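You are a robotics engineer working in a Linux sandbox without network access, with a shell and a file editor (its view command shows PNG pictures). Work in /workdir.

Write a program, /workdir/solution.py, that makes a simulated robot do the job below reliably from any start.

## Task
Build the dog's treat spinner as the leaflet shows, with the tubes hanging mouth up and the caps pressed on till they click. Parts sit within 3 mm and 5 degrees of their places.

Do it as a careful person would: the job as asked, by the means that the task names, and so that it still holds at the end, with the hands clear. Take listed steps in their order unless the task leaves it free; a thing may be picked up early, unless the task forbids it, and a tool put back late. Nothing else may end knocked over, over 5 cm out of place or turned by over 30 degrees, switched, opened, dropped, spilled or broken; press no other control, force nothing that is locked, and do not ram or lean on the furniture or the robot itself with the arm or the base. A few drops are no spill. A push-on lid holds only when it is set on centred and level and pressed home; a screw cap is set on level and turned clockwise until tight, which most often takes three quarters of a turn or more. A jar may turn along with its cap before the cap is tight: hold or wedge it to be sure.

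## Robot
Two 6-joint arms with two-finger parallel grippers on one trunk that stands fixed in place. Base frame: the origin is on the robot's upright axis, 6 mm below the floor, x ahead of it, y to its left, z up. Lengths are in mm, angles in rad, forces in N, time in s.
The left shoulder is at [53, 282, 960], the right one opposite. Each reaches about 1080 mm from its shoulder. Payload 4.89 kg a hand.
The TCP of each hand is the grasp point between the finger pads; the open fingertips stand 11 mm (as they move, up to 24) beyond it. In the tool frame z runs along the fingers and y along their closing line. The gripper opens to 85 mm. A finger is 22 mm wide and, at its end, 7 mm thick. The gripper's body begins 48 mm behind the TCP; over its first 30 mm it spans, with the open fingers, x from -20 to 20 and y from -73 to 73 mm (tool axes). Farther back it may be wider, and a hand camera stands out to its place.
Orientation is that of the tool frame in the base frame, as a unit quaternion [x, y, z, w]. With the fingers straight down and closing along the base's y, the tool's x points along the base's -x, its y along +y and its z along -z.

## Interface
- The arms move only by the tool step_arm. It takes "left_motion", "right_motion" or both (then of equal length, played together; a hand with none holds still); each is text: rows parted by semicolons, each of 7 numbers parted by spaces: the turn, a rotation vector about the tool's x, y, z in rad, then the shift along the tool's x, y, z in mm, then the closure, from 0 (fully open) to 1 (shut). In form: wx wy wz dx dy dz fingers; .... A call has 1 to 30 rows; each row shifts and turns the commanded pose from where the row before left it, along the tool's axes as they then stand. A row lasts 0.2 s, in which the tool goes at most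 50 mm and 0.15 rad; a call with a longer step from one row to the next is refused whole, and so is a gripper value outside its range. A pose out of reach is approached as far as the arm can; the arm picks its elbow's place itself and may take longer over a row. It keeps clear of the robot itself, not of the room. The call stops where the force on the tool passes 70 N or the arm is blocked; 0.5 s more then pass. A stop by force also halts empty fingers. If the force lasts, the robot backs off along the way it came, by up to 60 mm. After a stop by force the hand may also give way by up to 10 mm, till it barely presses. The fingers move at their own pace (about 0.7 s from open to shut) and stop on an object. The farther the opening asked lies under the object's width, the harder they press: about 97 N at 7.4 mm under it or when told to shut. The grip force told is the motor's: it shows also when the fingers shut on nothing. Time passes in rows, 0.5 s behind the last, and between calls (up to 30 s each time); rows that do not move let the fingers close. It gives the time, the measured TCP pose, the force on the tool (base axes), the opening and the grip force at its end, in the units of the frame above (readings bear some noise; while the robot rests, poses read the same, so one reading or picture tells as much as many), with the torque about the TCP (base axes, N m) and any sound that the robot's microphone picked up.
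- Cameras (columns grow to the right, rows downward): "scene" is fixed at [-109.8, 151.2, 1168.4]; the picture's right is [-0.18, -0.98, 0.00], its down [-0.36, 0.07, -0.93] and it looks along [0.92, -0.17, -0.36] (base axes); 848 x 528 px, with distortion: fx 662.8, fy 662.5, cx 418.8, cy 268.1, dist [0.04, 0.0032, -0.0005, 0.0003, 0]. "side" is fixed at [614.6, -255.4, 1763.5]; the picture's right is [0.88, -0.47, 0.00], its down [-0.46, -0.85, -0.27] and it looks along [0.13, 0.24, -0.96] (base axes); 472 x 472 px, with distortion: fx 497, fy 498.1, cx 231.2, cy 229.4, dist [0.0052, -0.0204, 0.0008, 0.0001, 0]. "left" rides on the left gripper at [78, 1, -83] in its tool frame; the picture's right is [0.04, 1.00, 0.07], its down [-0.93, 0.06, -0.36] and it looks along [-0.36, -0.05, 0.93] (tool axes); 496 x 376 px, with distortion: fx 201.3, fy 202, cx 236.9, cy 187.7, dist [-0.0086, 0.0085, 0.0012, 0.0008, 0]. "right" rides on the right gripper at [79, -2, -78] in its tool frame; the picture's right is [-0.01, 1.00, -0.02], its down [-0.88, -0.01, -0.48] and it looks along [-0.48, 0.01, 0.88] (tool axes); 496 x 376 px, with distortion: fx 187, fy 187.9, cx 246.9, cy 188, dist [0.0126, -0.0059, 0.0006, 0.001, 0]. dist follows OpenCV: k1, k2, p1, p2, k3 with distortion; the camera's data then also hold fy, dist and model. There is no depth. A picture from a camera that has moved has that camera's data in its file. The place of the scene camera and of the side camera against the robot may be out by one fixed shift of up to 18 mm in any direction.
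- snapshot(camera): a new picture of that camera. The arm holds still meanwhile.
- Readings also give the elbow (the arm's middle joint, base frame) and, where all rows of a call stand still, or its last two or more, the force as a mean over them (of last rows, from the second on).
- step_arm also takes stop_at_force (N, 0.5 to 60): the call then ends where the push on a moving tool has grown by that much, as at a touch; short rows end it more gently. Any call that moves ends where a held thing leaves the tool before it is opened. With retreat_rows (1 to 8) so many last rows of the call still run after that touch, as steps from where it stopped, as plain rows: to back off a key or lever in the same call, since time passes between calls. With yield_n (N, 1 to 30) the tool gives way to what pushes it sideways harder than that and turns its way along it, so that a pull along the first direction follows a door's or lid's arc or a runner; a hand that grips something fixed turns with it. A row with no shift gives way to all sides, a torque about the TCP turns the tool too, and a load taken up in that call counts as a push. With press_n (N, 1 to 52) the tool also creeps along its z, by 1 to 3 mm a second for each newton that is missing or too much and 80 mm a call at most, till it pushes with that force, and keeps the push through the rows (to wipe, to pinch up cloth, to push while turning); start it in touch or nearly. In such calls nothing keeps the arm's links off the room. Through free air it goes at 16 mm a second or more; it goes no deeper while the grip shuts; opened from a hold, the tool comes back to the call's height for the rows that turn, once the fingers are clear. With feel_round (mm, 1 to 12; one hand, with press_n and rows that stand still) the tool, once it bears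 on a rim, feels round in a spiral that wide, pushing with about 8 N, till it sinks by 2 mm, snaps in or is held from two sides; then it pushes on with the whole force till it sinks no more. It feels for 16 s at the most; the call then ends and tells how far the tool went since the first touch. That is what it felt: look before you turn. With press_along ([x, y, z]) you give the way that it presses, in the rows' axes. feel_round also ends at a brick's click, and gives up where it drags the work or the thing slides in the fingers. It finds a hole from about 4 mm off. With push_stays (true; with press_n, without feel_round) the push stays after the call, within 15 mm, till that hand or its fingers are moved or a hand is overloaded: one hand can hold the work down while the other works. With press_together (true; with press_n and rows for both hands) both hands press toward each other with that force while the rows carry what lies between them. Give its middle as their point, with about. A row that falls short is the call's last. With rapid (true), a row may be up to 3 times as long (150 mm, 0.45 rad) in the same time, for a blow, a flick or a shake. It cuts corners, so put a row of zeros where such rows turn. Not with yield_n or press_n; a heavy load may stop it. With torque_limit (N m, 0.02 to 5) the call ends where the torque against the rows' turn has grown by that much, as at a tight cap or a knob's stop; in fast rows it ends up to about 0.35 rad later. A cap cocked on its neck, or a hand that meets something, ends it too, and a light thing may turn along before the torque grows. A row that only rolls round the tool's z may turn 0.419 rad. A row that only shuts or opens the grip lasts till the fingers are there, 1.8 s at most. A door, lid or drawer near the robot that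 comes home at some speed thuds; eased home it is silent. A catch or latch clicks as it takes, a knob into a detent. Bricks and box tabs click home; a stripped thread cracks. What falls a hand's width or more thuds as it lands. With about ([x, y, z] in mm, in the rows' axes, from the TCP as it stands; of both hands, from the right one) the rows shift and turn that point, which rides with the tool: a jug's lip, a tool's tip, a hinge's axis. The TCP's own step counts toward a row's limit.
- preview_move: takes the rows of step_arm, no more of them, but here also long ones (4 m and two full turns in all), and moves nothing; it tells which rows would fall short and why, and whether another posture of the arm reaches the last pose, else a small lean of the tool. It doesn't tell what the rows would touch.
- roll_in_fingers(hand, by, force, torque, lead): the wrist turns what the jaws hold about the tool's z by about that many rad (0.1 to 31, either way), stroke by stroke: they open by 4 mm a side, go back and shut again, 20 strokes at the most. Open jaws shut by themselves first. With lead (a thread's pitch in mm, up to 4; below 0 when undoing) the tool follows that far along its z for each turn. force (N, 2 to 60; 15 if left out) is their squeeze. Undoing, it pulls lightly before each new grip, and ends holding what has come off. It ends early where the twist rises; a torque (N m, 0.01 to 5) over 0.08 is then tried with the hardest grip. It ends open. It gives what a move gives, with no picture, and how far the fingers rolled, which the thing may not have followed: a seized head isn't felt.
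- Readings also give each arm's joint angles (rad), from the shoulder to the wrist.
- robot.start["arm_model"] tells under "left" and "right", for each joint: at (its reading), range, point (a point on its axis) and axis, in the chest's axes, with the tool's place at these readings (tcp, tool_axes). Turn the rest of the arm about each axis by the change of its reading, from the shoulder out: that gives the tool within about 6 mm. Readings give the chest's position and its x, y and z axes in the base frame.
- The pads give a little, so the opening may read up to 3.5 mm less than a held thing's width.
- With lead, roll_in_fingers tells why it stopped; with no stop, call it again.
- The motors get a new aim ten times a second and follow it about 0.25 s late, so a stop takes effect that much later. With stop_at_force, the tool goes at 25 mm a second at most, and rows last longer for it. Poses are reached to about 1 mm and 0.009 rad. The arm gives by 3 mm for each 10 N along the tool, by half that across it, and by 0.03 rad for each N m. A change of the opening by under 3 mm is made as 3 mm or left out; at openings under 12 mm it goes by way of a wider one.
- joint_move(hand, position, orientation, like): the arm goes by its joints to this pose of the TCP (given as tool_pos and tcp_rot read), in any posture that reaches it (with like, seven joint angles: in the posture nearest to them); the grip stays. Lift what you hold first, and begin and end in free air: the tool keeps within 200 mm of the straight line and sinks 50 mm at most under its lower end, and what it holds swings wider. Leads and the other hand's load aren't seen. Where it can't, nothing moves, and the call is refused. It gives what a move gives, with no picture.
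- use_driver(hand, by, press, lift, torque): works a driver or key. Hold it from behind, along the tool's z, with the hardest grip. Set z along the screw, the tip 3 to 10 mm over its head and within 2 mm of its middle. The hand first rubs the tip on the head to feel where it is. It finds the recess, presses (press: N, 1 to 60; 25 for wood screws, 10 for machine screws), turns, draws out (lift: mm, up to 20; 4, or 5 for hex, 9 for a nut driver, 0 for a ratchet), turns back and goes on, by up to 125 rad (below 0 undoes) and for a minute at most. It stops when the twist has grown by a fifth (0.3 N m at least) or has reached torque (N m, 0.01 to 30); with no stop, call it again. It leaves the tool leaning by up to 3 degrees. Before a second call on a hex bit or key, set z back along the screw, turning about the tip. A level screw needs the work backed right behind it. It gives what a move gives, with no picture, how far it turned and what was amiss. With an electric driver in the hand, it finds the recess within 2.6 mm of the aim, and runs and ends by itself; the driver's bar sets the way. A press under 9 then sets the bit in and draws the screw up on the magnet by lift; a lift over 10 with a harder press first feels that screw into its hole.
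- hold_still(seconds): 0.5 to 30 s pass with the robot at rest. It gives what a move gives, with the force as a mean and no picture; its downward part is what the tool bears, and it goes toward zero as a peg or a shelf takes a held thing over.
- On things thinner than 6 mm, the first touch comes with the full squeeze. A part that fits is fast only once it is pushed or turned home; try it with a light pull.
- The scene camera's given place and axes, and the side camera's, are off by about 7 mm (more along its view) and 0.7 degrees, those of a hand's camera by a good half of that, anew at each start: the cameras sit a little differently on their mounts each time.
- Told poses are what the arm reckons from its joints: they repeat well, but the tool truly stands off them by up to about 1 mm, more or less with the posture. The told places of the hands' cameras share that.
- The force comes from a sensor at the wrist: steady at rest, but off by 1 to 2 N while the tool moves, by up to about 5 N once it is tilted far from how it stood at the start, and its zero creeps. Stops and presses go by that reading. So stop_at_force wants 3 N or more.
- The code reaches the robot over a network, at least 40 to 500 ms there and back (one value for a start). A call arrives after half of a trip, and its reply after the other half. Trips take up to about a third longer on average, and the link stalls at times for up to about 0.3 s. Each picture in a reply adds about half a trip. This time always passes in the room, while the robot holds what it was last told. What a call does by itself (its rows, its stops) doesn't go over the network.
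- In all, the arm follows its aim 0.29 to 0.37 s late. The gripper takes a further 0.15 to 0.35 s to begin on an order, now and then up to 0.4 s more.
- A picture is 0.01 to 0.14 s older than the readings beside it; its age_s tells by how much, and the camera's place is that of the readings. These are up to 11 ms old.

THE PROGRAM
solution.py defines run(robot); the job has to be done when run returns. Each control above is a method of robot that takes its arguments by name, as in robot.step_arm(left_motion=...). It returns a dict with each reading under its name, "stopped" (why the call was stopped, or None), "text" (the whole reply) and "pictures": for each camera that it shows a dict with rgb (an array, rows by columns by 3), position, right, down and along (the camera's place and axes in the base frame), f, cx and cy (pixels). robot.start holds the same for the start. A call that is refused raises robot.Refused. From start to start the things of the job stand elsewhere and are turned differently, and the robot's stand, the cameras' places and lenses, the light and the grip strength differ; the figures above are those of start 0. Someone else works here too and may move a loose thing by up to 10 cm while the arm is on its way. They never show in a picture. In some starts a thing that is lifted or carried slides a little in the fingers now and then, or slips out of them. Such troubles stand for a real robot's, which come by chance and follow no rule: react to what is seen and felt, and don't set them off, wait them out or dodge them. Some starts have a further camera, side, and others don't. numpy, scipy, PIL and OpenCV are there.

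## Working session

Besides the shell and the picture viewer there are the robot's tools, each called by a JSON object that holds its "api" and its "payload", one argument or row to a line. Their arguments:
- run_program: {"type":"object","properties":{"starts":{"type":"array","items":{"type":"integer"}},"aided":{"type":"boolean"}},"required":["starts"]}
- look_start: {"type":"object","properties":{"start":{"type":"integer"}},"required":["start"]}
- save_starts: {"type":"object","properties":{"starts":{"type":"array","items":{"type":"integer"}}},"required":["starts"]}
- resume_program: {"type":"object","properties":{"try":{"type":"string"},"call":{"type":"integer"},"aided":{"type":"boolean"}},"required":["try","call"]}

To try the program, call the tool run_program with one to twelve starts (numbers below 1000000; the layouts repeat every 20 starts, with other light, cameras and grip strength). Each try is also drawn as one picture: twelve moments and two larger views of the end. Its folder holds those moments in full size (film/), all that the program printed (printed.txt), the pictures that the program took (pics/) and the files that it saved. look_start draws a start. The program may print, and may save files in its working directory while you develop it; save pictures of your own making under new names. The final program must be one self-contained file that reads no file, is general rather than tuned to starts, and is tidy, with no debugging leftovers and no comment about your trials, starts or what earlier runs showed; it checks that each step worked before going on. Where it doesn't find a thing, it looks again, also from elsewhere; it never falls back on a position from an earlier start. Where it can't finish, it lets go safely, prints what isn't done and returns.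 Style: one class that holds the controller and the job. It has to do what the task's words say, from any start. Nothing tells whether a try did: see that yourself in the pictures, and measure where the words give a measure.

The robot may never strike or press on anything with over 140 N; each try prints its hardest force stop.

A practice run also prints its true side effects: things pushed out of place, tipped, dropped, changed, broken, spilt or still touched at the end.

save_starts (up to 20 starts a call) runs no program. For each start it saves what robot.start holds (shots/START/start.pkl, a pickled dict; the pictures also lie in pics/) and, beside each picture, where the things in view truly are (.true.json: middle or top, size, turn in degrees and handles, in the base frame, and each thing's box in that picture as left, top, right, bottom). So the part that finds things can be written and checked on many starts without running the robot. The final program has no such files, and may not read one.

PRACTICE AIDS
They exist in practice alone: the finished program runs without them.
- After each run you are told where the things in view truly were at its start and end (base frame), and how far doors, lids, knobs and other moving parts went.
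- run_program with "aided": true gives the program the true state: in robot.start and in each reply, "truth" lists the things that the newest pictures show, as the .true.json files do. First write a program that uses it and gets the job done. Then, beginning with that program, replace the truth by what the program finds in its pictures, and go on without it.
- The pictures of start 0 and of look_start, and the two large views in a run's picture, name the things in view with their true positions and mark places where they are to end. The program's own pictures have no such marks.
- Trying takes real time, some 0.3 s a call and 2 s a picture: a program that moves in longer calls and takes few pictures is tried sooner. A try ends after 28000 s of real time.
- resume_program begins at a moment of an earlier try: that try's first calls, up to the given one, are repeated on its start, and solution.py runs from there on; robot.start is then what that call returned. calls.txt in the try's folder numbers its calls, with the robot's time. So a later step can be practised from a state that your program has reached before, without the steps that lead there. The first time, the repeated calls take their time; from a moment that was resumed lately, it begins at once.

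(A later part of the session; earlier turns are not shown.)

View /tmp/s.png

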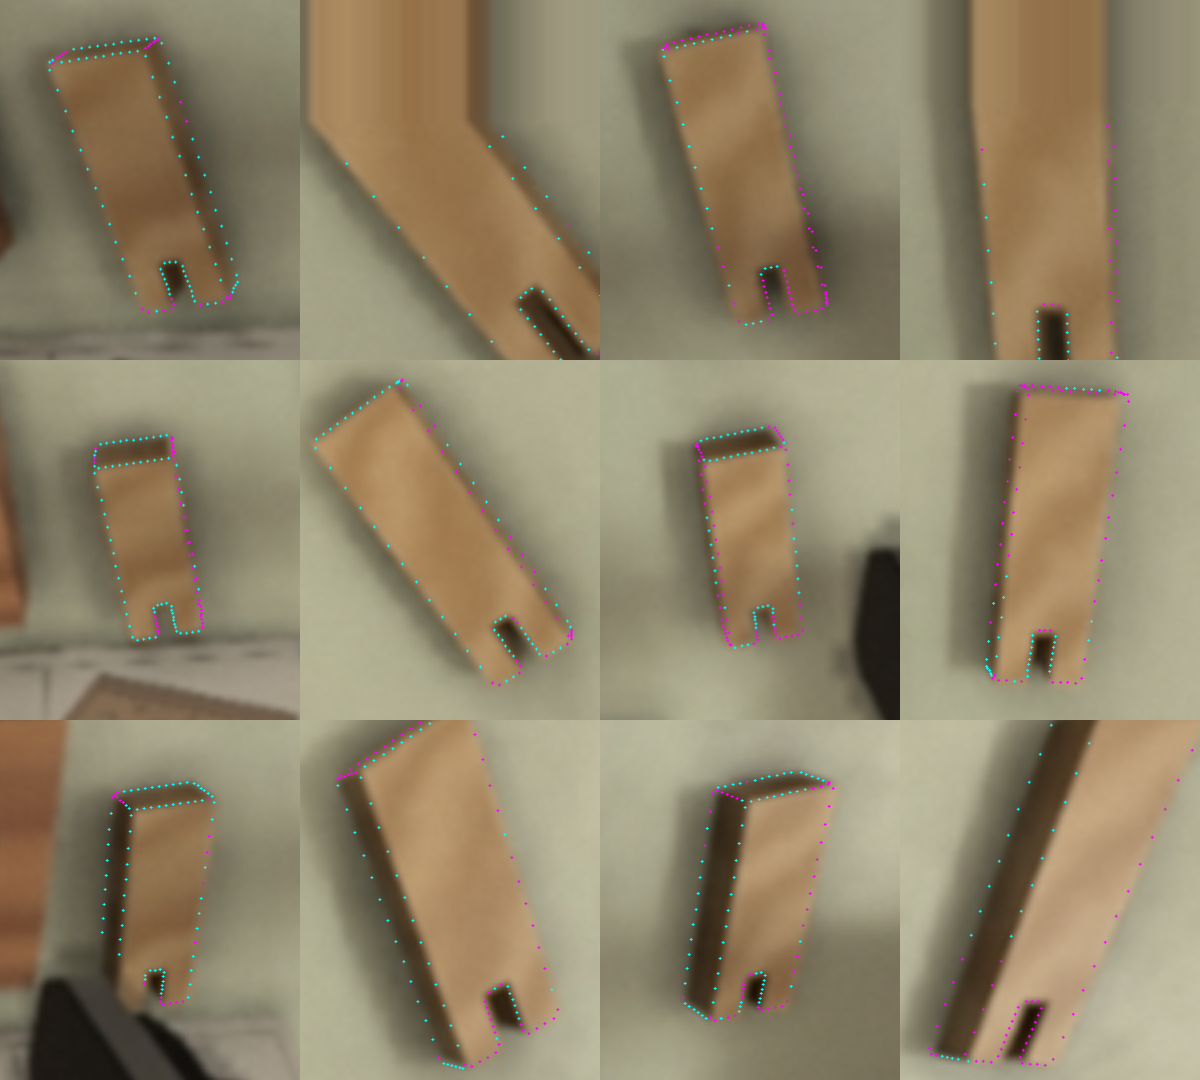

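```bash
cd /workdir && cat dev/build.sh && wc -l dev/*.py && cat dev/a_geom.py
```

```text
#!/bin/bash
# build.sh [dev|final] [job file]
cd /workdir
JOB=${2:-"dev/e_plan.py dev/f_job.py"}
{ cat dev/a_geom.py; echo; echo; cat dev/b_vis.py; echo; echo; cat dev/c_ctl.py; for f in dev/d_see.py $JOB; do echo; cat $f; done; } | cat -s > /tmp/all.py
python3 - <<'PY'
import re
s=open('/tmp/all.py').read()
s=re.sub(r'\n\n(?=(def |class |@|# -----))','\n\n\n',s)
s=re.sub(r'(\n# -----[^\n]*)\n\n\n',r'\1\n\n',s)
open('/workdir/dev/core.py','w').write(s.rstrip()+'\n')
PY
if [ "$1" = final ]; then cp dev/core.py solution.py; elif [ "$1" = dev ]; then cat dev/core.py dev/z_log.py > solution.py; fi
python3 -m py_compile dev/core.py && wc -l dev/core.py
   221 dev/a_geom.py
   413 dev/b_vis.py
   183 dev/c_ctl.py
    13 dev/collect2.py
     4 dev/collect_head.py
    32 dev/collect_tail.py
  1312 dev/core.py
   214 dev/d_see.py
    83 dev/e_plan.py
   195 dev/f_job.py
    35 dev/geo.py
    37 dev/lay.py
    37 dev/lib0.py
    39 dev/off.py
    19 dev/rect0.py
    12 dev/sheet.py
    26 dev/t1.py
     8 dev/t10.py
    20 dev/t2.py
    37 dev/t3.py
    16 dev/t4.py
    14 dev/t5.py
    13 dev/t6.py
    15 dev/t7.py
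     7 dev/t8.py
    14 dev/t9.py
    26 dev/z_log.py
  3045 total
"""Builds the treat spinner: four posts into the base, three tubes into the forks, four caps on top.

Lengths are in mm, angles in rad, and a pose is a 4 x 4 matrix in the base frame.
"""
from functools import lru_cache
from itertools import permutations, product
from types import SimpleNamespace as Record

import cv2
import numpy as np
from scipy import ndimage
from scipy.spatial.transform import Rotation

DEG = np.pi / 180
X, Y, Z = np.eye(3)
DOWN = np.diag([-1.0, 1.0, -1.0])
HALF_TURN = np.diag([-1.0, -1.0, 1.0, 1.0])

# The robot.
HANDS = ("left", "right")
SIDE = {"left": 1, "right": -1}
OTHER = {"left": "right", "right": "left"}
UPPER_ARM, FOREARM, WRIST_OFFSET, WRIST_LINK, HAND_LENGTH = 425.0, 392.2, 134.0, 100.0, 242.0
FULL_OPENING = 85.2
CAMERA_PLACE = np.array([80.0, 0.0, -81.0])
CAMERA_DOUBT = np.array([2.5, 2.5, 5, 0.4 * DEG, 0.4 * DEG, 0.4 * DEG, 0.008, 1, 1, 0.003])  # see correct_view
FINGER_GAP = 6.0  # between an open finger and the part
SQUEEZE = 14.0  # how far under a part's width the fingers are asked to go
TOUCH = 5.0  # N
FLIGHT_LEVEL = 145.0  # above the table; lower down the hands only move up and down
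FREE_RAY = np.array([-0.19, 0.0, 0.98])  # the middle of what a hand's camera sees past the fingers

# The kit at scale 1. Its scale is measured at the start.
SIZE = {"base": np.array([310.0, 130.0, 33.0]), "post": np.array([18.0, 36.0, 110.0]),
        "tube": np.array([46.0, 46.0, 82.0]), "cap": np.array([24.7, 42.7, 18.0])}
PITCH = 80.05
SOCKET = np.array([18.7, 36.7, 20.0])
SLOT_WIDTH, SLOT_DEPTH = 9.0, 22.0
RIM_RADIUS, BORE_RADIUS = 22.0, 13.0
PIN_HEIGHT, PIN_RADIUS, PIN_REACH, BOSS_RADIUS, BOSS_REACH = 17.0, 4.0, 38.3, 8.0, 30.0
CAP_OVERLAP, CAP_WALL = 8.0, 3.0
ENTRY = {"post": SOCKET[2], "tube": SLOT_DEPTH + BOSS_RADIUS - PIN_RADIUS, "cap": CAP_OVERLAP}  # way into the seat
LIFT = {"post": 45.0, "tube": 92.0, "cap": 35.0}  # straight up till the part is clear of its neighbours
TUBE_COLOURS = ("red", "yellow", "blue")
KIT = (*product(["tube"], TUBE_COLOURS), ("post", "wood"), ("cap", "green"))
SURE = {"post": 0.45, "tube": 0.3, "cap": 0.5}  # the share of its edges that shows a part to be there
HUES = {"wood": (-22, 62), "red": (-40, 18), "yellow": (31, 76), "green": (88, 168), "blue": (185, 250)}
REST = {"post": np.array([[0.0, 0, 1], [0, 1, 0], [-1, 0, 0]]), "tube": np.eye(3), "cap": np.eye(3)}

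# The leaflet's sheet: its slope, its drawings as (darkness, outline), and the view from above on it.
SHEET_SLOPE, SHEET_HEIGHT, SHEET_FOOT = 62 * DEG, 297.0, -96.0
DRAWINGS = [(1.0, [(75, 40), (197, 40), (197, 91), (75, 91)]),
            (0.9, [(-58, 61), (44, 33), (62, 52), (47, 86), (-43, 109), (-46, 79)]),
            (0.5, [(-192, 39), (-91, 13), (-72, 34), (-93, 66), (-173, 86)]),
            (1.0, [(-194, 197), (-175, 218), (-72, 194), (-88, 165), (-193, 188)]),
            (0.5, [(-58, 170), (42, 146), (61, 168), (-40, 192)]),
            (0.55, [(77, 170), (177, 146), (196, 168), (170, 215), (105, 232)])]
PLAN_MIDDLE, PLAN_PITCH = np.array([136.0, 65.5, 0.0]), 31.7


# ---------------------------------------------------------------------------- geometry

def turn(vector):
    """The rotation matrix of a rotation vector."""
    return cv2.Rodrigues(np.asarray(vector, float))[0]


def turn_vector(rotation):
    return Rotation.from_matrix(rotation).as_rotvec()


def make_pose(position=(0, 0, 0), rotation=np.eye(3)):
    pose = np.eye(4)
    pose[:3, :3], pose[:3, 3] = rotation, position
    return pose


def inverse(pose):
    return make_pose(-pose[:3, :3].T @ pose[:3, 3], pose[:3, :3].T)


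def shifted(pose, shift):
    moved = np.array(pose, float)
    moved[..., :3, 3] += shift
    return moved


def carry(pose, points):
    """Points given in a pose's frame, in the frame that the pose is given in."""
    return np.asarray(points, float) @ pose[:3, :3].T + pose[:3, 3]


def norm(vectors):
    return np.linalg.norm(vectors, axis=-1)


def pose_gap(a, b):
    """The distance and the angle between two poses."""
    return norm(a[:3, 3] - b[:3, 3]), norm(turn_vector(a[:3, :3].T @ b[:3, :3]))


def hand_rotation(twist, swing=(0, 0, 0)):
    """Fingers down, twisted about the vertical, then swung by a level rotation vector."""
    return turn(swing) @ turn(twist * Z) @ DOWN


def twist_and_swing(rotation):
    axis = np.cross(-Z, rotation[:, 2])
    swing = axis / max(norm(axis), 1e-9) * np.arctan2(norm(axis), -rotation[2, 2])
    rest = turn(-swing) @ rotation @ DOWN
    return np.arctan2(rest[1, 0], rest[0, 0]), swing


def between(start, goal, stride=45.0, long_way=False):
    """Poses one row apart that lead from start to goal, the hand twisting the short or the long way."""
    twist0, swing0 = twist_and_swing(start[:3, :3])
    twist1, swing1 = twist_and_swing(goal[:3, :3])
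    twist = (twist1 - twist0 + np.pi) % (2 * np.pi) - np.pi
    if long_way:
        twist -= np.copysign(2 * np.pi, twist)
    shift, swing = goal[:3, 3] - start[:3, 3], swing1 - swing0
    count = int(np.ceil(max(norm(shift) / stride, (abs(twist) + norm(swing)) / 0.145, 1)))
    return [make_pose(start[:3, 3] + t * shift, hand_rotation(twist0 + t * twist, swing0 + t * swing))
            for t in np.arange(1, count + 1) / count]


def solid(pose, half, is_round=False):
    """A box, or a cylinder about its z."""
    return Record(pose=pose, half=np.asarray(half, float), is_round=is_round)


def block(frame, low, high):
    """The box between two corners given in a frame."""
    low, high = np.asarray(low, float), np.asarray(high, float)
    return solid(frame @ make_pose((low + high) / 2), (high - low) / 2)


def distance_to(body, points):
    """The signed distance of points from a solid."""
    local = (points - body.pose[:3, 3]) @ body.pose[:3, :3]
    x, y, z = (np.abs(local[..., i]) - body.half[i] for i in range(3))
    if body.is_round:
        x, y = np.hypot(local[..., 0], local[..., 1]) - body.half[0], -1e3
    outside = np.sqrt(np.maximum(x, 0) ** 2 + np.maximum(y, 0) ** 2 + np.maximum(z, 0) ** 2)
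    return outside + np.minimum(np.maximum(np.maximum(x, y), z), 0)


def hides(body, eye, points, grow=0.0):
    """Which points a solid hides from the eye."""
    origin = (eye - body.pose[:3, 3]) @ body.pose[:3, :3]
    rays = (points - eye) @ body.pose[:3, :3] + 1e-9
    half = body.half + grow
    ends = np.stack([(-half - origin) / rays, (half - origin) / rays])
    enter, leave = ends.min(0).max(1), ends.max(0).min(1)
    if body.is_round:
        a, b = (rays[:, :2] ** 2).sum(1), rays[:, :2] @ origin[:2]
        root = np.sqrt(np.maximum(b * b - a * (origin[:2] @ origin[:2] - half[0] ** 2), 0))
        enter, leave = np.maximum(enter, (-b - root) / a), np.minimum(leave, (root - b) / a)
    return (enter < leave) & (enter < 1) & (leave > 0)


# ---------------------------------------------------------------------------- the arm's shape

def fingertip(opening):
    """How far the fingertips stand beyond the TCP."""
    return np.interp(opening, [0, 18, 36, 48, 60, 72, 85], [23.6, 23.8, 22.6, 21.0, 18.5, 15.2, 10.4])


def hand_spheres(opening):
    """Rows of x, y, z and radius that fill the hand and its camera, in the tool frame."""
    inner, tip, knuckle = opening / 2, fingertip(opening), 40 + 0.15 * opening
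    finger = [(x, inner + 3.5, tip - z, 3.8) for x in (-7.5, -2.5, 2.5, 7.5) for z in (3.8, 9, 15)]
    finger += [(x, inner + 3.5, tip - 1, 1) for x in (-10.3, 10.3)]
    finger += [(x, inner + 5.5, tip - z, 6) for x in (-7, 0, 7) for z in (22, 30, 37)]
    finger += [(x, inner + 11, tip - 48, 11) for x in (-8, 8)]
    finger += [(x, (inner + 17 + knuckle) / 2, (tip - 112) / 2, 13) for x in (-6, 6)]
    finger += [(x, (inner + 17) / 2, -50, 11) for x in (-9, 9)]
    finger += [(0, knuckle, -68, 20), (0, 22, -70, 22), (0, 40, -90, 20)]
    body = [(0, 0, -70, 22), (0, 0, -105, 40), (88, 0, -98, 27), (58, 0, -118, 14), (-42, 0, -105, 19)]
    body += [(0, 0, -z, 44) for z in (130, 160, 190, 215)] + [(0, 0, -242, 52), (0, 0, -262, 52)]
    return np.array(finger + [(x, -y, z, r) for x, y, z, r in finger] + body, float)


def posture(hand, poses):
    """The arm's posture at tool poses: its links as spheres, its wrist's roll, and its strain.

    The strain is 0 well inside the working range and 1 at the limit of what the arm is asked to do.
    """
    side, tool_x, tool_z = SIDE[hand], poses[:, :3, 0], poses[:, :3, 2]
    root = np.array([60.0, 420.0 * side, 960.0])
    wrist = poses[:, :3, 3] - HAND_LENGTH * tool_z - root
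    span = np.maximum(norm(wrist[:, :2]), WRIST_OFFSET)
    heading = np.arctan2(wrist[:, 1], wrist[:, 0]) + side * np.arcsin(WRIST_OFFSET / span)
    ahead = np.stack([np.cos(heading), np.sin(heading), 0 * heading], 1)
    across = np.cross(Z, ahead)
    pitch = np.arctan2(-(tool_z * ahead).sum(1), -tool_z[:, 2])
    link = np.cos(pitch)[:, None] * ahead - np.sin(pitch)[:, None] * Z
    joint = wrist - WRIST_LINK * link
    forearm_end = joint + side * WRIST_OFFSET * across
    stretch = norm(forearm_end)
    bend = (UPPER_ARM ** 2 + stretch ** 2 - FOREARM ** 2) / (2 * UPPER_ARM * stretch)
    rise = np.arcsin(forearm_end[:, 2] / stretch) + np.arccos(np.clip(bend, -1, 1))
    elbow = UPPER_ARM * (np.cos(rise)[:, None] * ahead + np.sin(rise)[:, None] * Z)
    roll = np.arctan2((np.cross(-link, tool_x) * tool_z).sum(1), -(link * tool_x).sum(1))
    sway = np.arcsin(np.clip((tool_z * across).sum(1), -1, 1))
    strain = np.max([(stretch - 750) / 61, (330 - stretch) / 80, (np.abs(roll) - 2.4) / 0.48,
                     (np.abs(sway) / DEG - 55) / 17, (pitch / DEG - 45) / 20, (-pitch / DEG - 65) / 20,
                     0 * roll], 0)
    centres = [(wrist + joint) / 2, joint, (joint + forearm_end) / 2]
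    centres += [forearm_end + t * (elbow - forearm_end) for t in np.linspace(0, 1, 8)]
    return Record(centres=np.stack(centres, 1) + root, radii=np.array([48, 58, 48, 58] + [50] * 6 + [70]),
                  roll=roll, strain=strain)


def arm_spheres(hand, poses, spheres):
    """The centres and radii of the spheres that ride with the tool, followed by those of the arm."""
    arm = posture(hand, poses)
    riding = spheres[:, :3] @ poses[:, :3, :3].transpose(0, 2, 1) + poses[:, None, :3, 3]
    return np.concatenate([riding, arm.centres], 1), np.concatenate([spheres[:, 3], arm.radii])
```

```bash
cd /workdir && cat dev/b_vis.py
```

```text
# ---------------------------------------------------------------------------- the parts' shapes

def make_part(kind, pose, colour=None):
    return Record(kind=kind, pose=pose, colour=colour or ("green" if kind == "cap" else "wood"))


def sheet_of(leaflet):
    """The frame of the leaflet's sheet: x to the right, y up the page."""
    return leaflet @ make_pose(SHEET_FOOT * Y, turn(SHEET_SLOPE * X))


def solids_of(part, scale):
    half = SIZE[part.kind] * scale / 2
    if part.kind != "tube":
        return [solid(part.pose, half)]
    axle = part.pose @ make_pose(PIN_HEIGHT * scale * Z, turn(90 * DEG * Y))
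    return [solid(part.pose, half, True), solid(axle, scale * np.array([BOSS_RADIUS, BOSS_RADIUS, BOSS_REACH]), True),
            solid(axle, scale * np.array([PIN_RADIUS, PIN_RADIUS, PIN_REACH]), True)]


def part_spheres(kind, pose, scale):
    """Rows of x, y, z and radius that fill a part at a pose."""
    rows = {"post": [(0, y, z, 9) for y in (-9.5, 9.5) for z in np.linspace(-46, 46, 7)],
            "tube": [(0, 0, z, 23) for z in (-18, 0, 18)] + [(x, 0, PIN_HEIGHT, 4.5) for x in (-34, -27, 27, 34)]
            + [(17 * np.cos(a), 17 * np.sin(a), -35, 6) for a in np.arange(6) * 60 * DEG],
            "cap": [(x, y, 0, 9) for x in (-4, 4) for y in (-13, 0, 13)]}[kind]
    rows = scale * np.array(rows, float)
    return np.column_stack([carry(pose, rows[:, :3]), rows[:, 3]])


@lru_cache(maxsize=None)
def grips_of(kind, scale):
    """The ways to hold a part: tool poses in its frame, with the width and the drawback of each."""
    axes = {"post": ((0, 0), (90, 0.8)), "cap": ((0, 0), (90, 0.3)),
            "tube": ((0, 0), (-14, 0.1), (14, 0.1), (-28, 0.3), (28, 0.3))}[kind]
    heights = {"post": ((38, 0), (25, 0.2), (0, 0.6), (-30, 0.8)), "tube": ((22, 0), (0, 0.8)), "cap": ((0, 0),)}[kind]
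    depths = (10,) if kind == "tube" else (6, 3, 0.5, -1.5)
    poses, widths, costs = [], [], []
    for (yaw, yaw_cost), (height, height_cost), depth, angle, sign in product(axes, heights, depths,
                                                                              range(0, 360, 10), (1, -1)):
        closing = sign * turn(yaw * DEG * Z) @ Y
        approach = turn(angle * DEG * closing) @ -Z
        widths.append(SIZE[kind][0 if yaw == 90 else 1] * scale)
        poses.append(make_pose(height * scale * Z + (depth - fingertip(widths[-1])) * approach,
                               np.array([np.cross(closing, approach), closing, approach]).T))
        costs.append(yaw_cost + height_cost + 0.03 * (10 - depth))
    return Record(poses=np.array(poses), widths=np.array(widths), costs=np.array(costs))


def straight_edge(middle, half, face_a, face_b):
    """Samples of an edge: point, direction, and the way across each of its two faces."""
    count = int(np.clip(norm(half) / 1.5, 3, 10) + norm(half) / 12)
    return [(middle + t * half, half / norm(half), face_a, face_b)
            for t in np.linspace(-1, 1, count) * (1 - 2.2 / norm(half))]


def round_edge(middle, axis, radius, inward, depth, count):
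    """Samples of a rim; its flat face reaches inward from it, and its wall down the axis."""
    first = np.cross(axis, Y)
    spokes = [np.cos(a) * first + np.sin(a) * Y for a in np.arange(count) * 2 * np.pi / count]
    return [(middle + radius * spoke, np.cross(axis, spoke), -inward * spoke, -depth * axis) for spoke in spokes]


def hole_edges(middle, half_a, half_b, depth, land):
    """Samples of the rim of a rectangular hole."""
    return [sample for a, b in ((half_a, half_b), (half_b, half_a)) for sign in (-1, 1)
            for sample in straight_edge(middle + sign * a, b, sign * a / norm(a) * land, depth)]


@lru_cache(maxsize=None)
def fixed_edges(kind):
    """The samples of a part's edges at scale 1."""
    half = np.diag(SIZE[kind] / 2)
    if kind == "tube":
        radius, wall = RIM_RADIUS, RIM_RADIUS - BORE_RADIUS
        samples = round_edge(half[2], Z, radius, wall, 80, 40) + round_edge(half[2], Z, BORE_RADIUS, -wall, 30, 32)
        samples += round_edge(-half[2], -Z, radius, radius, 80, 32)
        for end in (X, -X):
            samples += round_edge(PIN_HEIGHT * Z + BOSS_REACH * end, end, BOSS_RADIUS, 16, 8, 16)
        return np.array(samples)
    samples = [sample for a, b, c in (half, half[[1, 2, 0]], half[[2, 0, 1]]) for i, j in product((-1, 1), repeat=2)
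               for sample in straight_edge(i * b + j * c, a, -2 * i * b, -2 * j * c)]
    if kind == "base":
        for k in range(4):
            samples += hole_edges(half[2] + (k - 1.5) * PITCH * X, SOCKET * X / 2, SOCKET * Y / 2, -60 * Z, 20)
    elif kind == "cap":
        samples += hole_edges(-half[2], half[0] - CAP_WALL * X, half[1] - CAP_WALL * Y, CAP_OVERLAP * Z, CAP_WALL)
    else:
        samples = [s for s in samples if abs(s[0][1]) > SLOT_WIDTH / 2 + 1.5 or s[0][2] < 0]
        for face in (-half[0], half[0]):
            samples += straight_edge(face + half[2] - SLOT_DEPTH * Z, SLOT_WIDTH / 2 * Y, -30 * Z, -2 * face)
            for side in (-Y, Y):
                samples += straight_edge(face + half[2] + (SLOT_WIDTH * side - SLOT_DEPTH * Z) / 2,
                                         SLOT_DEPTH / 2 * Z, 13 * side, -2 * face)
    return np.array(samples)


def outline_edges(eye, middle, half, radius):
    """Samples of the two lines along which the eye sees a cylinder end."""
    axis = half / norm(half)
    toward = eye - middle - (eye - middle) @ axis * axis
    if norm(toward) < 1.5 * radius:
        return []
    near, toward = radius / norm(toward), toward / norm(toward)
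    samples = []
    for sign in (-1, 1):
        spoke = near * toward + sign * np.sqrt(1 - near ** 2) * np.cross(axis, toward)
        away = sign * np.cross(axis, spoke)
        samples += straight_edge(middle + radius * spoke, half, -radius * (spoke + away), radius * (away - spoke))
    return samples


def edges_of(part, scale, eye):
    """A part's edge samples in the base frame, and which of them belong to its steel pins."""
    samples, steel = fixed_edges(part.kind), []
    if part.kind == "tube":
        eye = carry(inverse(part.pose), eye) / scale
        plastic = outline_edges(eye, 0 * Z, SIZE["tube"] * Z / 2, SIZE["tube"][0] / 2)
        for end in (X, -X):
            plastic += outline_edges(eye, PIN_HEIGHT * Z + (BOSS_REACH - 3.5) * end, 4 * end, BOSS_RADIUS)
            steel += outline_edges(eye, PIN_HEIGHT * Z + (PIN_REACH - 4) * end, 5 * end, PIN_RADIUS)
            steel += round_edge(PIN_HEIGHT * Z + PIN_REACH * end, end, PIN_RADIUS, 8, 8, 8)
        samples = np.array([*samples, *plastic, *steel])
    samples = scale * samples @ part.pose[:3, :3].T
    samples[:, 0] += part.pose[:3, 3]
    return samples, np.arange(len(samples)) >= len(samples) - len(steel)


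# ---------------------------------------------------------------------------- pictures

def ramp(values, low, high):
    return np.clip((values - low) / (high - low), 0, 1)


def project(view, points):
    """The pixels of points; those behind the camera or far to its side land outside the picture."""
    local = (points - view.pose[:3, 3]) @ view.pose[:3, :3]
    depth = np.maximum(local[..., 2], 1e-3)
    x, y = np.clip(local[..., 0] / depth, -2, 2), np.clip(local[..., 1] / depth, -2, 2)
    k1, k2, p1, p2, k3 = view.dist
    r2 = x * x + y * y
    gain = 1 + np.clip(r2 * (k1 + r2 * (k2 + r2 * k3)), -0.25, 0.25)
    return np.stack([view.focal[0] * (x * gain + 2 * p1 * x * y + p2 * (r2 + 2 * x * x)) + view.centre[0],
                     view.focal[1] * (y * gain + 2 * p2 * x * y + p1 * (r2 + 2 * y * y)) + view.centre[1]], -1)


def sample(image, pixels):
    """An image's values at a list or grid of pixels, 0 outside it."""
    grid = pixels.astype(np.float32).reshape(-1, pixels.shape[-2], 2)
    return cv2.remap(image, grid, None, cv2.INTER_LINEAR).reshape(pixels.shape[:-1] + image.shape[2:])


def make_view(camera, picture):
    told = make_pose(picture["position"], np.array([picture["right"], picture["down"], picture["along"]]).T)
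    return Record(camera=camera, picture=picture, told=told, rgb=picture["rgb"].astype(np.float32) / 255)


def correct_view(view, fix):
    """Sets a view's camera to the told one, corrected in its place, axes, focal length, centre and distortion."""
    picture = view.picture
    view.pose = view.told @ make_pose(fix[:3], turn(fix[3:6]))
    view.focal = np.array([picture["f"], picture.get("fy", picture["f"])]) * (1 + fix[6])
    view.centre = (picture["cx"], picture["cy"]) + fix[7:9]
    view.dist = picture.get("dist", np.zeros(5)) + np.eye(5)[0] * fix[9]


def nearest_views(views, point, count):
    """The views that show a point from closest by."""
    showing = [view for view in views if sample(view.free, project(view, point[None]))[0] > 0.9]
    return sorted(showing, key=lambda view: norm(view.pose[:3, 3] - point))[:count]


def mask_robot(view):
    """Marks where in the picture the robot and its load leave the view free."""
    (centres, radii), (rows, columns) = view.robot, view.rgb.shape[:2]
    u, v = np.meshgrid(np.arange(1.5, columns, 4), np.arange(1.5, rows, 4))
    rays = np.stack([(u - view.centre[0]) / view.focal[0], (v - view.centre[1]) / view.focal[1], 1 + 0 * u], -1)
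    local = (centres - view.pose[:3, 3]) @ view.pose[:3, :3]
    tangent = np.sqrt(np.maximum(norm(local) ** 2 - (radii + 3) ** 2, 1))
    free = (rays / norm(rays)[..., None] @ local.T < tangent).all(-1)
    view.free = cv2.resize(free.astype(np.float32), (columns, rows))


def neutral_colour(view, points=None):
    """The usual colour of the pale things in the picture or at given points of it, if there are enough."""
    if points is None:
        colours = view.rgb[::5, ::5].reshape(-1, 3)
    else:
        pixels = project(view, points)
        colours = sample(view.rgb, pixels)[sample(view.free, pixels) > 0.9]
    top = colours.max(1)
    pale = colours[(top > 0.25) & (top < 0.97) & (colours.min(1) > 0.7 * top)]
    return np.median(pale / pale.mean(1, keepdims=True), 0) if len(pale) > 80 else None


def find_colours(view, neutral):
    """Adds maps from 0 to 1: for each of the parts' colours, for any strong colour, and for bare table."""
    smooth = cv2.GaussianBlur(view.rgb, (0, 0), 0.6)
    hue, saturation, value = cv2.split(cv2.cvtColor(smooth / np.float32(neutral), cv2.COLOR_RGB2HSV))
    strong = ramp(saturation, 0.14, 0.30)
    view.maps = {"any": strong * ramp(saturation * value, 0.025, 0.06), "bare": (1 - strong) * ramp(value, 0.1, 0.2)}
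    for colour, (low, high) in HUES.items():
        off = np.abs((hue - (low + high) / 2 + 180) % 360 - 180) - (high - low) / 2
        view.maps[colour] = view.maps["any"] * ramp(off, 4, -4)
    view.smooth = smooth


def grid_over(frame, low, high, step):
    """A grid of points in a frame's x-y plane."""
    x, y = np.meshgrid(np.arange(low[0], high[0], step), np.arange(low[1], high[1], step))
    return carry(frame, np.stack([x, y, 0 * x], -1))


def filled(views, colour, points):
    """From 0 to 1, how well the views agree that a thing of this colour is at the points."""
    pro = con = 0
    for view in views:
        pixels = project(view, points)
        weight = sample(view.free, pixels) * ramp(norm(points - view.pose[:3, 3]), 1000, 400)
        shown = sample(view.maps[colour], pixels)
        pro = pro + weight * shown
        con = con + weight * (sample(view.maps["bare"], pixels) + 0.1 * (1 - shown))
    return pro / (pro + (1 + 0.4 * pro) * con + 0.25)


def find_rectangles(fill, grid, size, count, least):
    """Poses at which a rectangle of this size stands out in a map over a grid, the best first."""
    along = grid[0, 1] - grid[0, 0]
    step, heading = norm(along), np.arctan2(along[1], along[0])
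    rim = 4 + 2 * step
    reach = int((norm(size) / 2 + rim) / step) + 1
    x, y = np.meshgrid(*[np.arange(-reach, reach + 1) * step] * 2)
    yaws = np.arange(0, 180, 3 if max(size) > 80 else 10) * DEG
    scores = []
    for yaw in yaws:
        outside = np.maximum(np.abs(x * np.cos(yaw) + y * np.sin(yaw)) - size[0] / 2,
                             np.abs(y * np.cos(yaw) - x * np.sin(yaw)) - size[1] / 2)
        inner = ramp(outside, step / 2, -step / 2)
        ring = (1 - inner) * (outside < rim)
        kernel = inner / inner.sum() - ring / ring.sum()
        scores.append(cv2.filter2D(fill.astype(np.float32), -1, kernel, borderType=cv2.BORDER_REPLICATE))
    best, which, poses = np.max(scores, 0), np.argmax(scores, 0), []
    while len(poses) < count and best.max() > least:
        cell = np.unravel_index(best.argmax(), best.shape)
        poses.append(make_pose(grid[cell], turn((heading + yaws[which[cell]]) * Z)))
        best[(np.abs(carry(inverse(poses[-1]), grid)[..., :2]) < np.add(size, min(size) * 0.6) / 2).all(-1)] = 0
    return poses


def trace_edges(view, part, scale, blockers, reach, masked):
    """Looks across each edge of a part that the view should show, and rates the steps of colour there."""
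    eye = view.pose[:3, 3]
    samples, steel = edges_of(part, scale, eye)
    points, _, face_a, face_b = samples.transpose(1, 0, 2)
    shows_a, shows_b = ((points - eye) * face_b).sum(1) > 0, ((points - eye) * face_a).sum(1) > 0
    pixels = project(view, points)
    seen = (shows_a | shows_b) & (pixels > 4).all(1) & (pixels < np.array(view.rgb.shape[1::-1]) - 5).all(1)
    if masked:
        seen &= sample(view.free, pixels) > 0.9
    for body in solids_of(part, scale):
        seen &= ~hides(body, eye, points, -0.4)
    for body in blockers:
        seen &= ~hides(body, eye, points, 0.8)
    if seen.sum() < 2:
        return None
    samples, pixels, steel, shows_a, crease = (a[seen] for a in (samples, pixels, steel, shows_a, shows_a & shows_b))
    points = samples[:, 0]
    slope = np.stack([project(view, points + 0.5 * axis) - project(view, points - 0.5 * axis) for axis in (X, Y, Z)], 2)
    tangent = (slope @ samples[:, 1, :, None])[..., 0]
    tangent /= norm(tangent)[:, None] + 1e-9
    normal = tangent[:, ::-1] * (1, -1)
    widths = np.einsum("ni,nij,nkj->nk", normal, slope, samples[:, 2:])
    width = np.where(shows_a, widths[:, 0], widths[:, 1])
    normal *= -np.sign(width)[:, None]
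    width = np.where(crease, np.abs(widths).min(1), np.abs(width))

    offsets = np.arange(-reach - 2, reach + 2.1, 0.5)
    line = pixels[:, None] + offsets[:, None] * normal[:, None]
    colours = np.mean([sample(view.smooth, line + t * tangent[:, None]) for t in (-1.2, 0, 1.2)], 0)
    step = norm(np.gradient(colours, 0.5, axis=1))
    own = np.where(steel[:, None], 1 - sample(view.maps["any"], line), sample(view.maps[part.colour], line))
    before, here, after = step[:, 3:-5], step[:, 4:-4], step[:, 5:-3]
    rating = ramp(here / (colours[:, 4:-4].mean(2) + 0.15), 0.02, 0.09) * ((here > before) & (here >= after))
    rating *= own[:, :-8] * np.where(crease[:, None], 0.4 + 0.6 * own[:, 8:], 1 - 0.3 * own[:, 8:])
    places = offsets[4:-4] + 0.25 * np.clip((after - before) / np.maximum(2 * here - before - after, 1e-6), -1, 1)
    outward = (normal * (pixels - view.centre)).sum(1)
    lens = np.column_stack([outward, normal, outward * norm((pixels - view.centre) / view.focal) ** 2])
    return Record(view=view, points=points, lens=lens, pull=np.einsum("ni,nij->nj", normal, slope), rating=rating,
                  places=places, weight=np.where((width > 0.6) & (width < 3.5), 0.15, 1.0))


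def settle(slopes, traces, spread, so_far, search):
    """The change of the unknowns that lays the traced edges on steps of colour, and each edge's support."""
    rating, places, weight = (np.concatenate([getattr(t, name) for t in traces])
                              for name in ("rating", "places", "weight"))
    slopes, rows = slopes * spread, np.arange(len(slopes))
    narrow, wide = (1.6, 1.1, 0.8, 0.7, 0.7), (6, 4.5, 3.2, 2.2, 1.6, 1.1, 0.8, 0.7)
    beginnings = [(np.zeros(len(spread)), narrow)]
    if search:
        soft = ndimage.gaussian_filter1d(ndimage.maximum_filter1d(rating, 5, 1), 3.5, 1) * weight[:, None]
        soft[:, [0, -1]] = 0
        tries, some = np.random.default_rng(0).normal(size=(2000, len(spread))), rows[::len(rows) // 600 + 1]
        tries[::3] *= 0.4
        cells = np.rint(2 * tries @ slopes[some].T).astype(int) + rating.shape[1] // 2
        best = tries[np.argsort(-soft[some, cells.clip(0, rating.shape[1] - 1)].sum(1))[:4]]
        beginnings += list(product(best, (narrow, wide)))
    peaks = np.argsort(-rating, 1)[:, :8]
    rating, places, results = rating[rows[:, None], peaks], places[rows[:, None], peaks], []
    for change, widths in beginnings:
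        for width in widths:
            fitness = rating * np.exp(-0.5 * ((places - (slopes @ change)[:, None]) / width) ** 2)
            chosen = fitness.argmax(1)
            trust = weight * fitness[rows, chosen] / 0.6 ** 2
            change = np.linalg.solve(slopes.T * trust @ slopes + np.eye(len(spread)),
                                     slopes.T * trust @ places[rows, chosen] - so_far)
        results.append((weight @ fitness[rows, chosen] - 0.3 * norm(so_far + change) ** 2, change, fitness[rows, chosen]))
    return max(results, key=lambda result: result[0])[1:]


def fit_edges(views, parts, scale, shift, tilt, blockers=(), axes=np.eye(3), masked=True, grow=0.0, fixes=None):
    """Moves parts as one body so that their edges lie where the views show edges.

    shift and tilt say how far the body may be off along and about the given axes, grow how far its scale
    may be off. With fixes, the mounts of the cameras are fitted as well. The result holds the first part's
    pose and the share of the edges that the pictures bear out, in all and view by view.
    """
    parts, views = [Record(**vars(part)) for part in parts], [Record(**vars(view)) for view in views]
    cameras, fixes = list(fixes or ()), dict(fixes or {})
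    spread = np.array([*shift, *np.multiply(tilt, DEG), grow, *np.tile(CAMERA_DOUBT, len(cameras))])
    so_far = np.concatenate([np.zeros(7), *(fixes[name] / CAMERA_DOUBT for name in cameras)])
    result = Record(pose=parts[0].pose, scale=scale, fixes=fixes, support=0.0, supports=[0.0], count=0)
    bodies = [solids_of(part, scale) for part in parts]
    for reach in (int(np.clip(3.5 * max(shift), 6, 30)), 4, 3):
        middle = parts[0].pose[:3, 3]
        traces = [trace_edges(view, part, scale, list(blockers) + sum(bodies[:i] + bodies[i + 1:], []), reach, masked)
                  for view in views for i, part in enumerate(parts)]
        traces = [trace for trace in traces if trace]
        if not traces:
            return result
        slopes = []
        for trace in traces:
            pull, arm, camera = trace.pull, trace.points - middle, trace.view.pose
            mount = np.hstack([-pull @ camera[:3, :3], np.cross(pull, trace.points - camera[:3, 3]) @ camera[:3, :3],
                               trace.lens])
            slopes.append(np.hstack([pull @ axes, np.cross(arm, pull) @ axes, (arm * pull).sum(1, keepdims=True)]
                                    + [mount * (name == trace.view.camera) for name in cameras]))
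        change, support = settle(np.vstack(slopes), traces, spread, so_far, reach > 4)
        so_far, change = so_far + change, change * spread
        rotation, scale = turn(axes @ change[3:6]), scale * (1 + change[6])
        for part in parts:
            part.pose = make_pose(middle + axes @ change[:3] - rotation @ middle, rotation) @ part.pose
        bodies = [solids_of(part, scale) for part in parts]
        for name, step in zip(cameras, change[7:].reshape(-1, len(CAMERA_DOUBT))):
            fixes[name] = fixes[name] + step
        for view in views if fixes else ():
            correct_view(view, fixes[view.camera])
    weight = np.concatenate([trace.weight for trace in traces])
    owners = np.concatenate([[id(trace.view)] * len(trace.weight) for trace in traces])
    supports = [np.sum((weight * support)[owners == id(v)]) / (np.sum(weight[owners == id(v)]) + 1) for v in views]
    return Record(pose=parts[0].pose, scale=scale, fixes=fixes, supports=supports, count=weight.sum(),
                  support=weight @ support / (weight.sum() + 1))


def match_leaflet(views, leaflets, step):
    """For each supposed pose of the leaflet, how well its drawings agree with the views, up to 1."""
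    page = np.zeros((300, 420), np.float32)
    for darkness, outline in DRAWINGS:
        cv2.fillPoly(page, [np.array(outline) + (210, 0)], darkness)
    spots = grid_over(np.eye(4), (-204, 12), (205, 236), step).reshape(-1, 3)
    drawn = sample(cv2.GaussianBlur(page, (0, 0), step / 3), spots[:, :2] + (210, 0))
    spots, scores = carry(sheet_of(np.eye(4)), spots), []
    darkness = [cv2.GaussianBlur(1 - view.rgb.min(2), (0, 0), step / 8) for view in views]
    for batch in np.array_split(np.array(leaflets), len(leaflets) * len(spots) // 200000 + 1):
        points = spots @ batch[:, :3, :3].transpose(0, 2, 1) + batch[:, None, :3, 3]
        total, seen_in_all = 0, 0.25 * len(spots)
        for view, dark in zip(views, darkness):
            pixels = project(view, points)
            seen, shown = sample(view.free, pixels) > 0.9, sample(dark, pixels)
            count = seen.sum(1, keepdims=True) + 1e-6
            a, b = (seen * (c - (c * seen).sum(1, keepdims=True) / count) for c in (drawn, shown))
            total = total + count[:, 0] * (a * b).sum(1) / np.sqrt((a * a).sum(1) * (b * b).sum(1) + 1e-3)
            seen_in_all = seen_in_all + count[:, 0]
        scores.append(total / seen_in_all)
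    return np.concatenate(scores)


def refine_leaflet(views, leaflet, rise):
    """The best pose of the leaflet near a given one, whose height may be off by rise, and its match."""
    tries = np.random.default_rng(0).normal(size=(120, 4))
    tries[0] = 0
    for width in (8, 5, 3, 2, 1):
        poses = [leaflet @ make_pose(width * t[:3] * (1, 1, rise / 8), turn(width * t[3] * 0.3 * DEG * Z))
                 for t in tries]
        scores = match_leaflet(views, poses, 7)
        leaflet = poses[scores.argmax()]
    return leaflet, scores.max()


def read_order(view, leaflet):
    """The tubes' colours from left to right in the leaflet's view from above, or None if it isn't clear."""
    patch = grid_over(np.eye(4), (-2, -4), (3, 5), 2).reshape(-1, 3)
    row = PLAN_MIDDLE + np.arange(-3, 4)[:, None, None] * PLAN_PITCH / 2 * X + patch
    best, order = 0.5, None
    for slide in grid_over(np.eye(4), (-8, -8), (9, 9), 2).reshape(-1, 3):
        pixels = project(view, carry(sheet_of(leaflet), row + slide))
        share = {colour: sample(view.maps[colour], pixels).mean(1) for colour in (*TUBE_COLOURS, "green")}
        for colours in permutations(TUBE_COLOURS):
            score = min(share["green"][::2].mean(), *(share[c][2 * i + 1] for i, c in enumerate(colours)))
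            if score > best:
                best, order = score, colours
    return order
```

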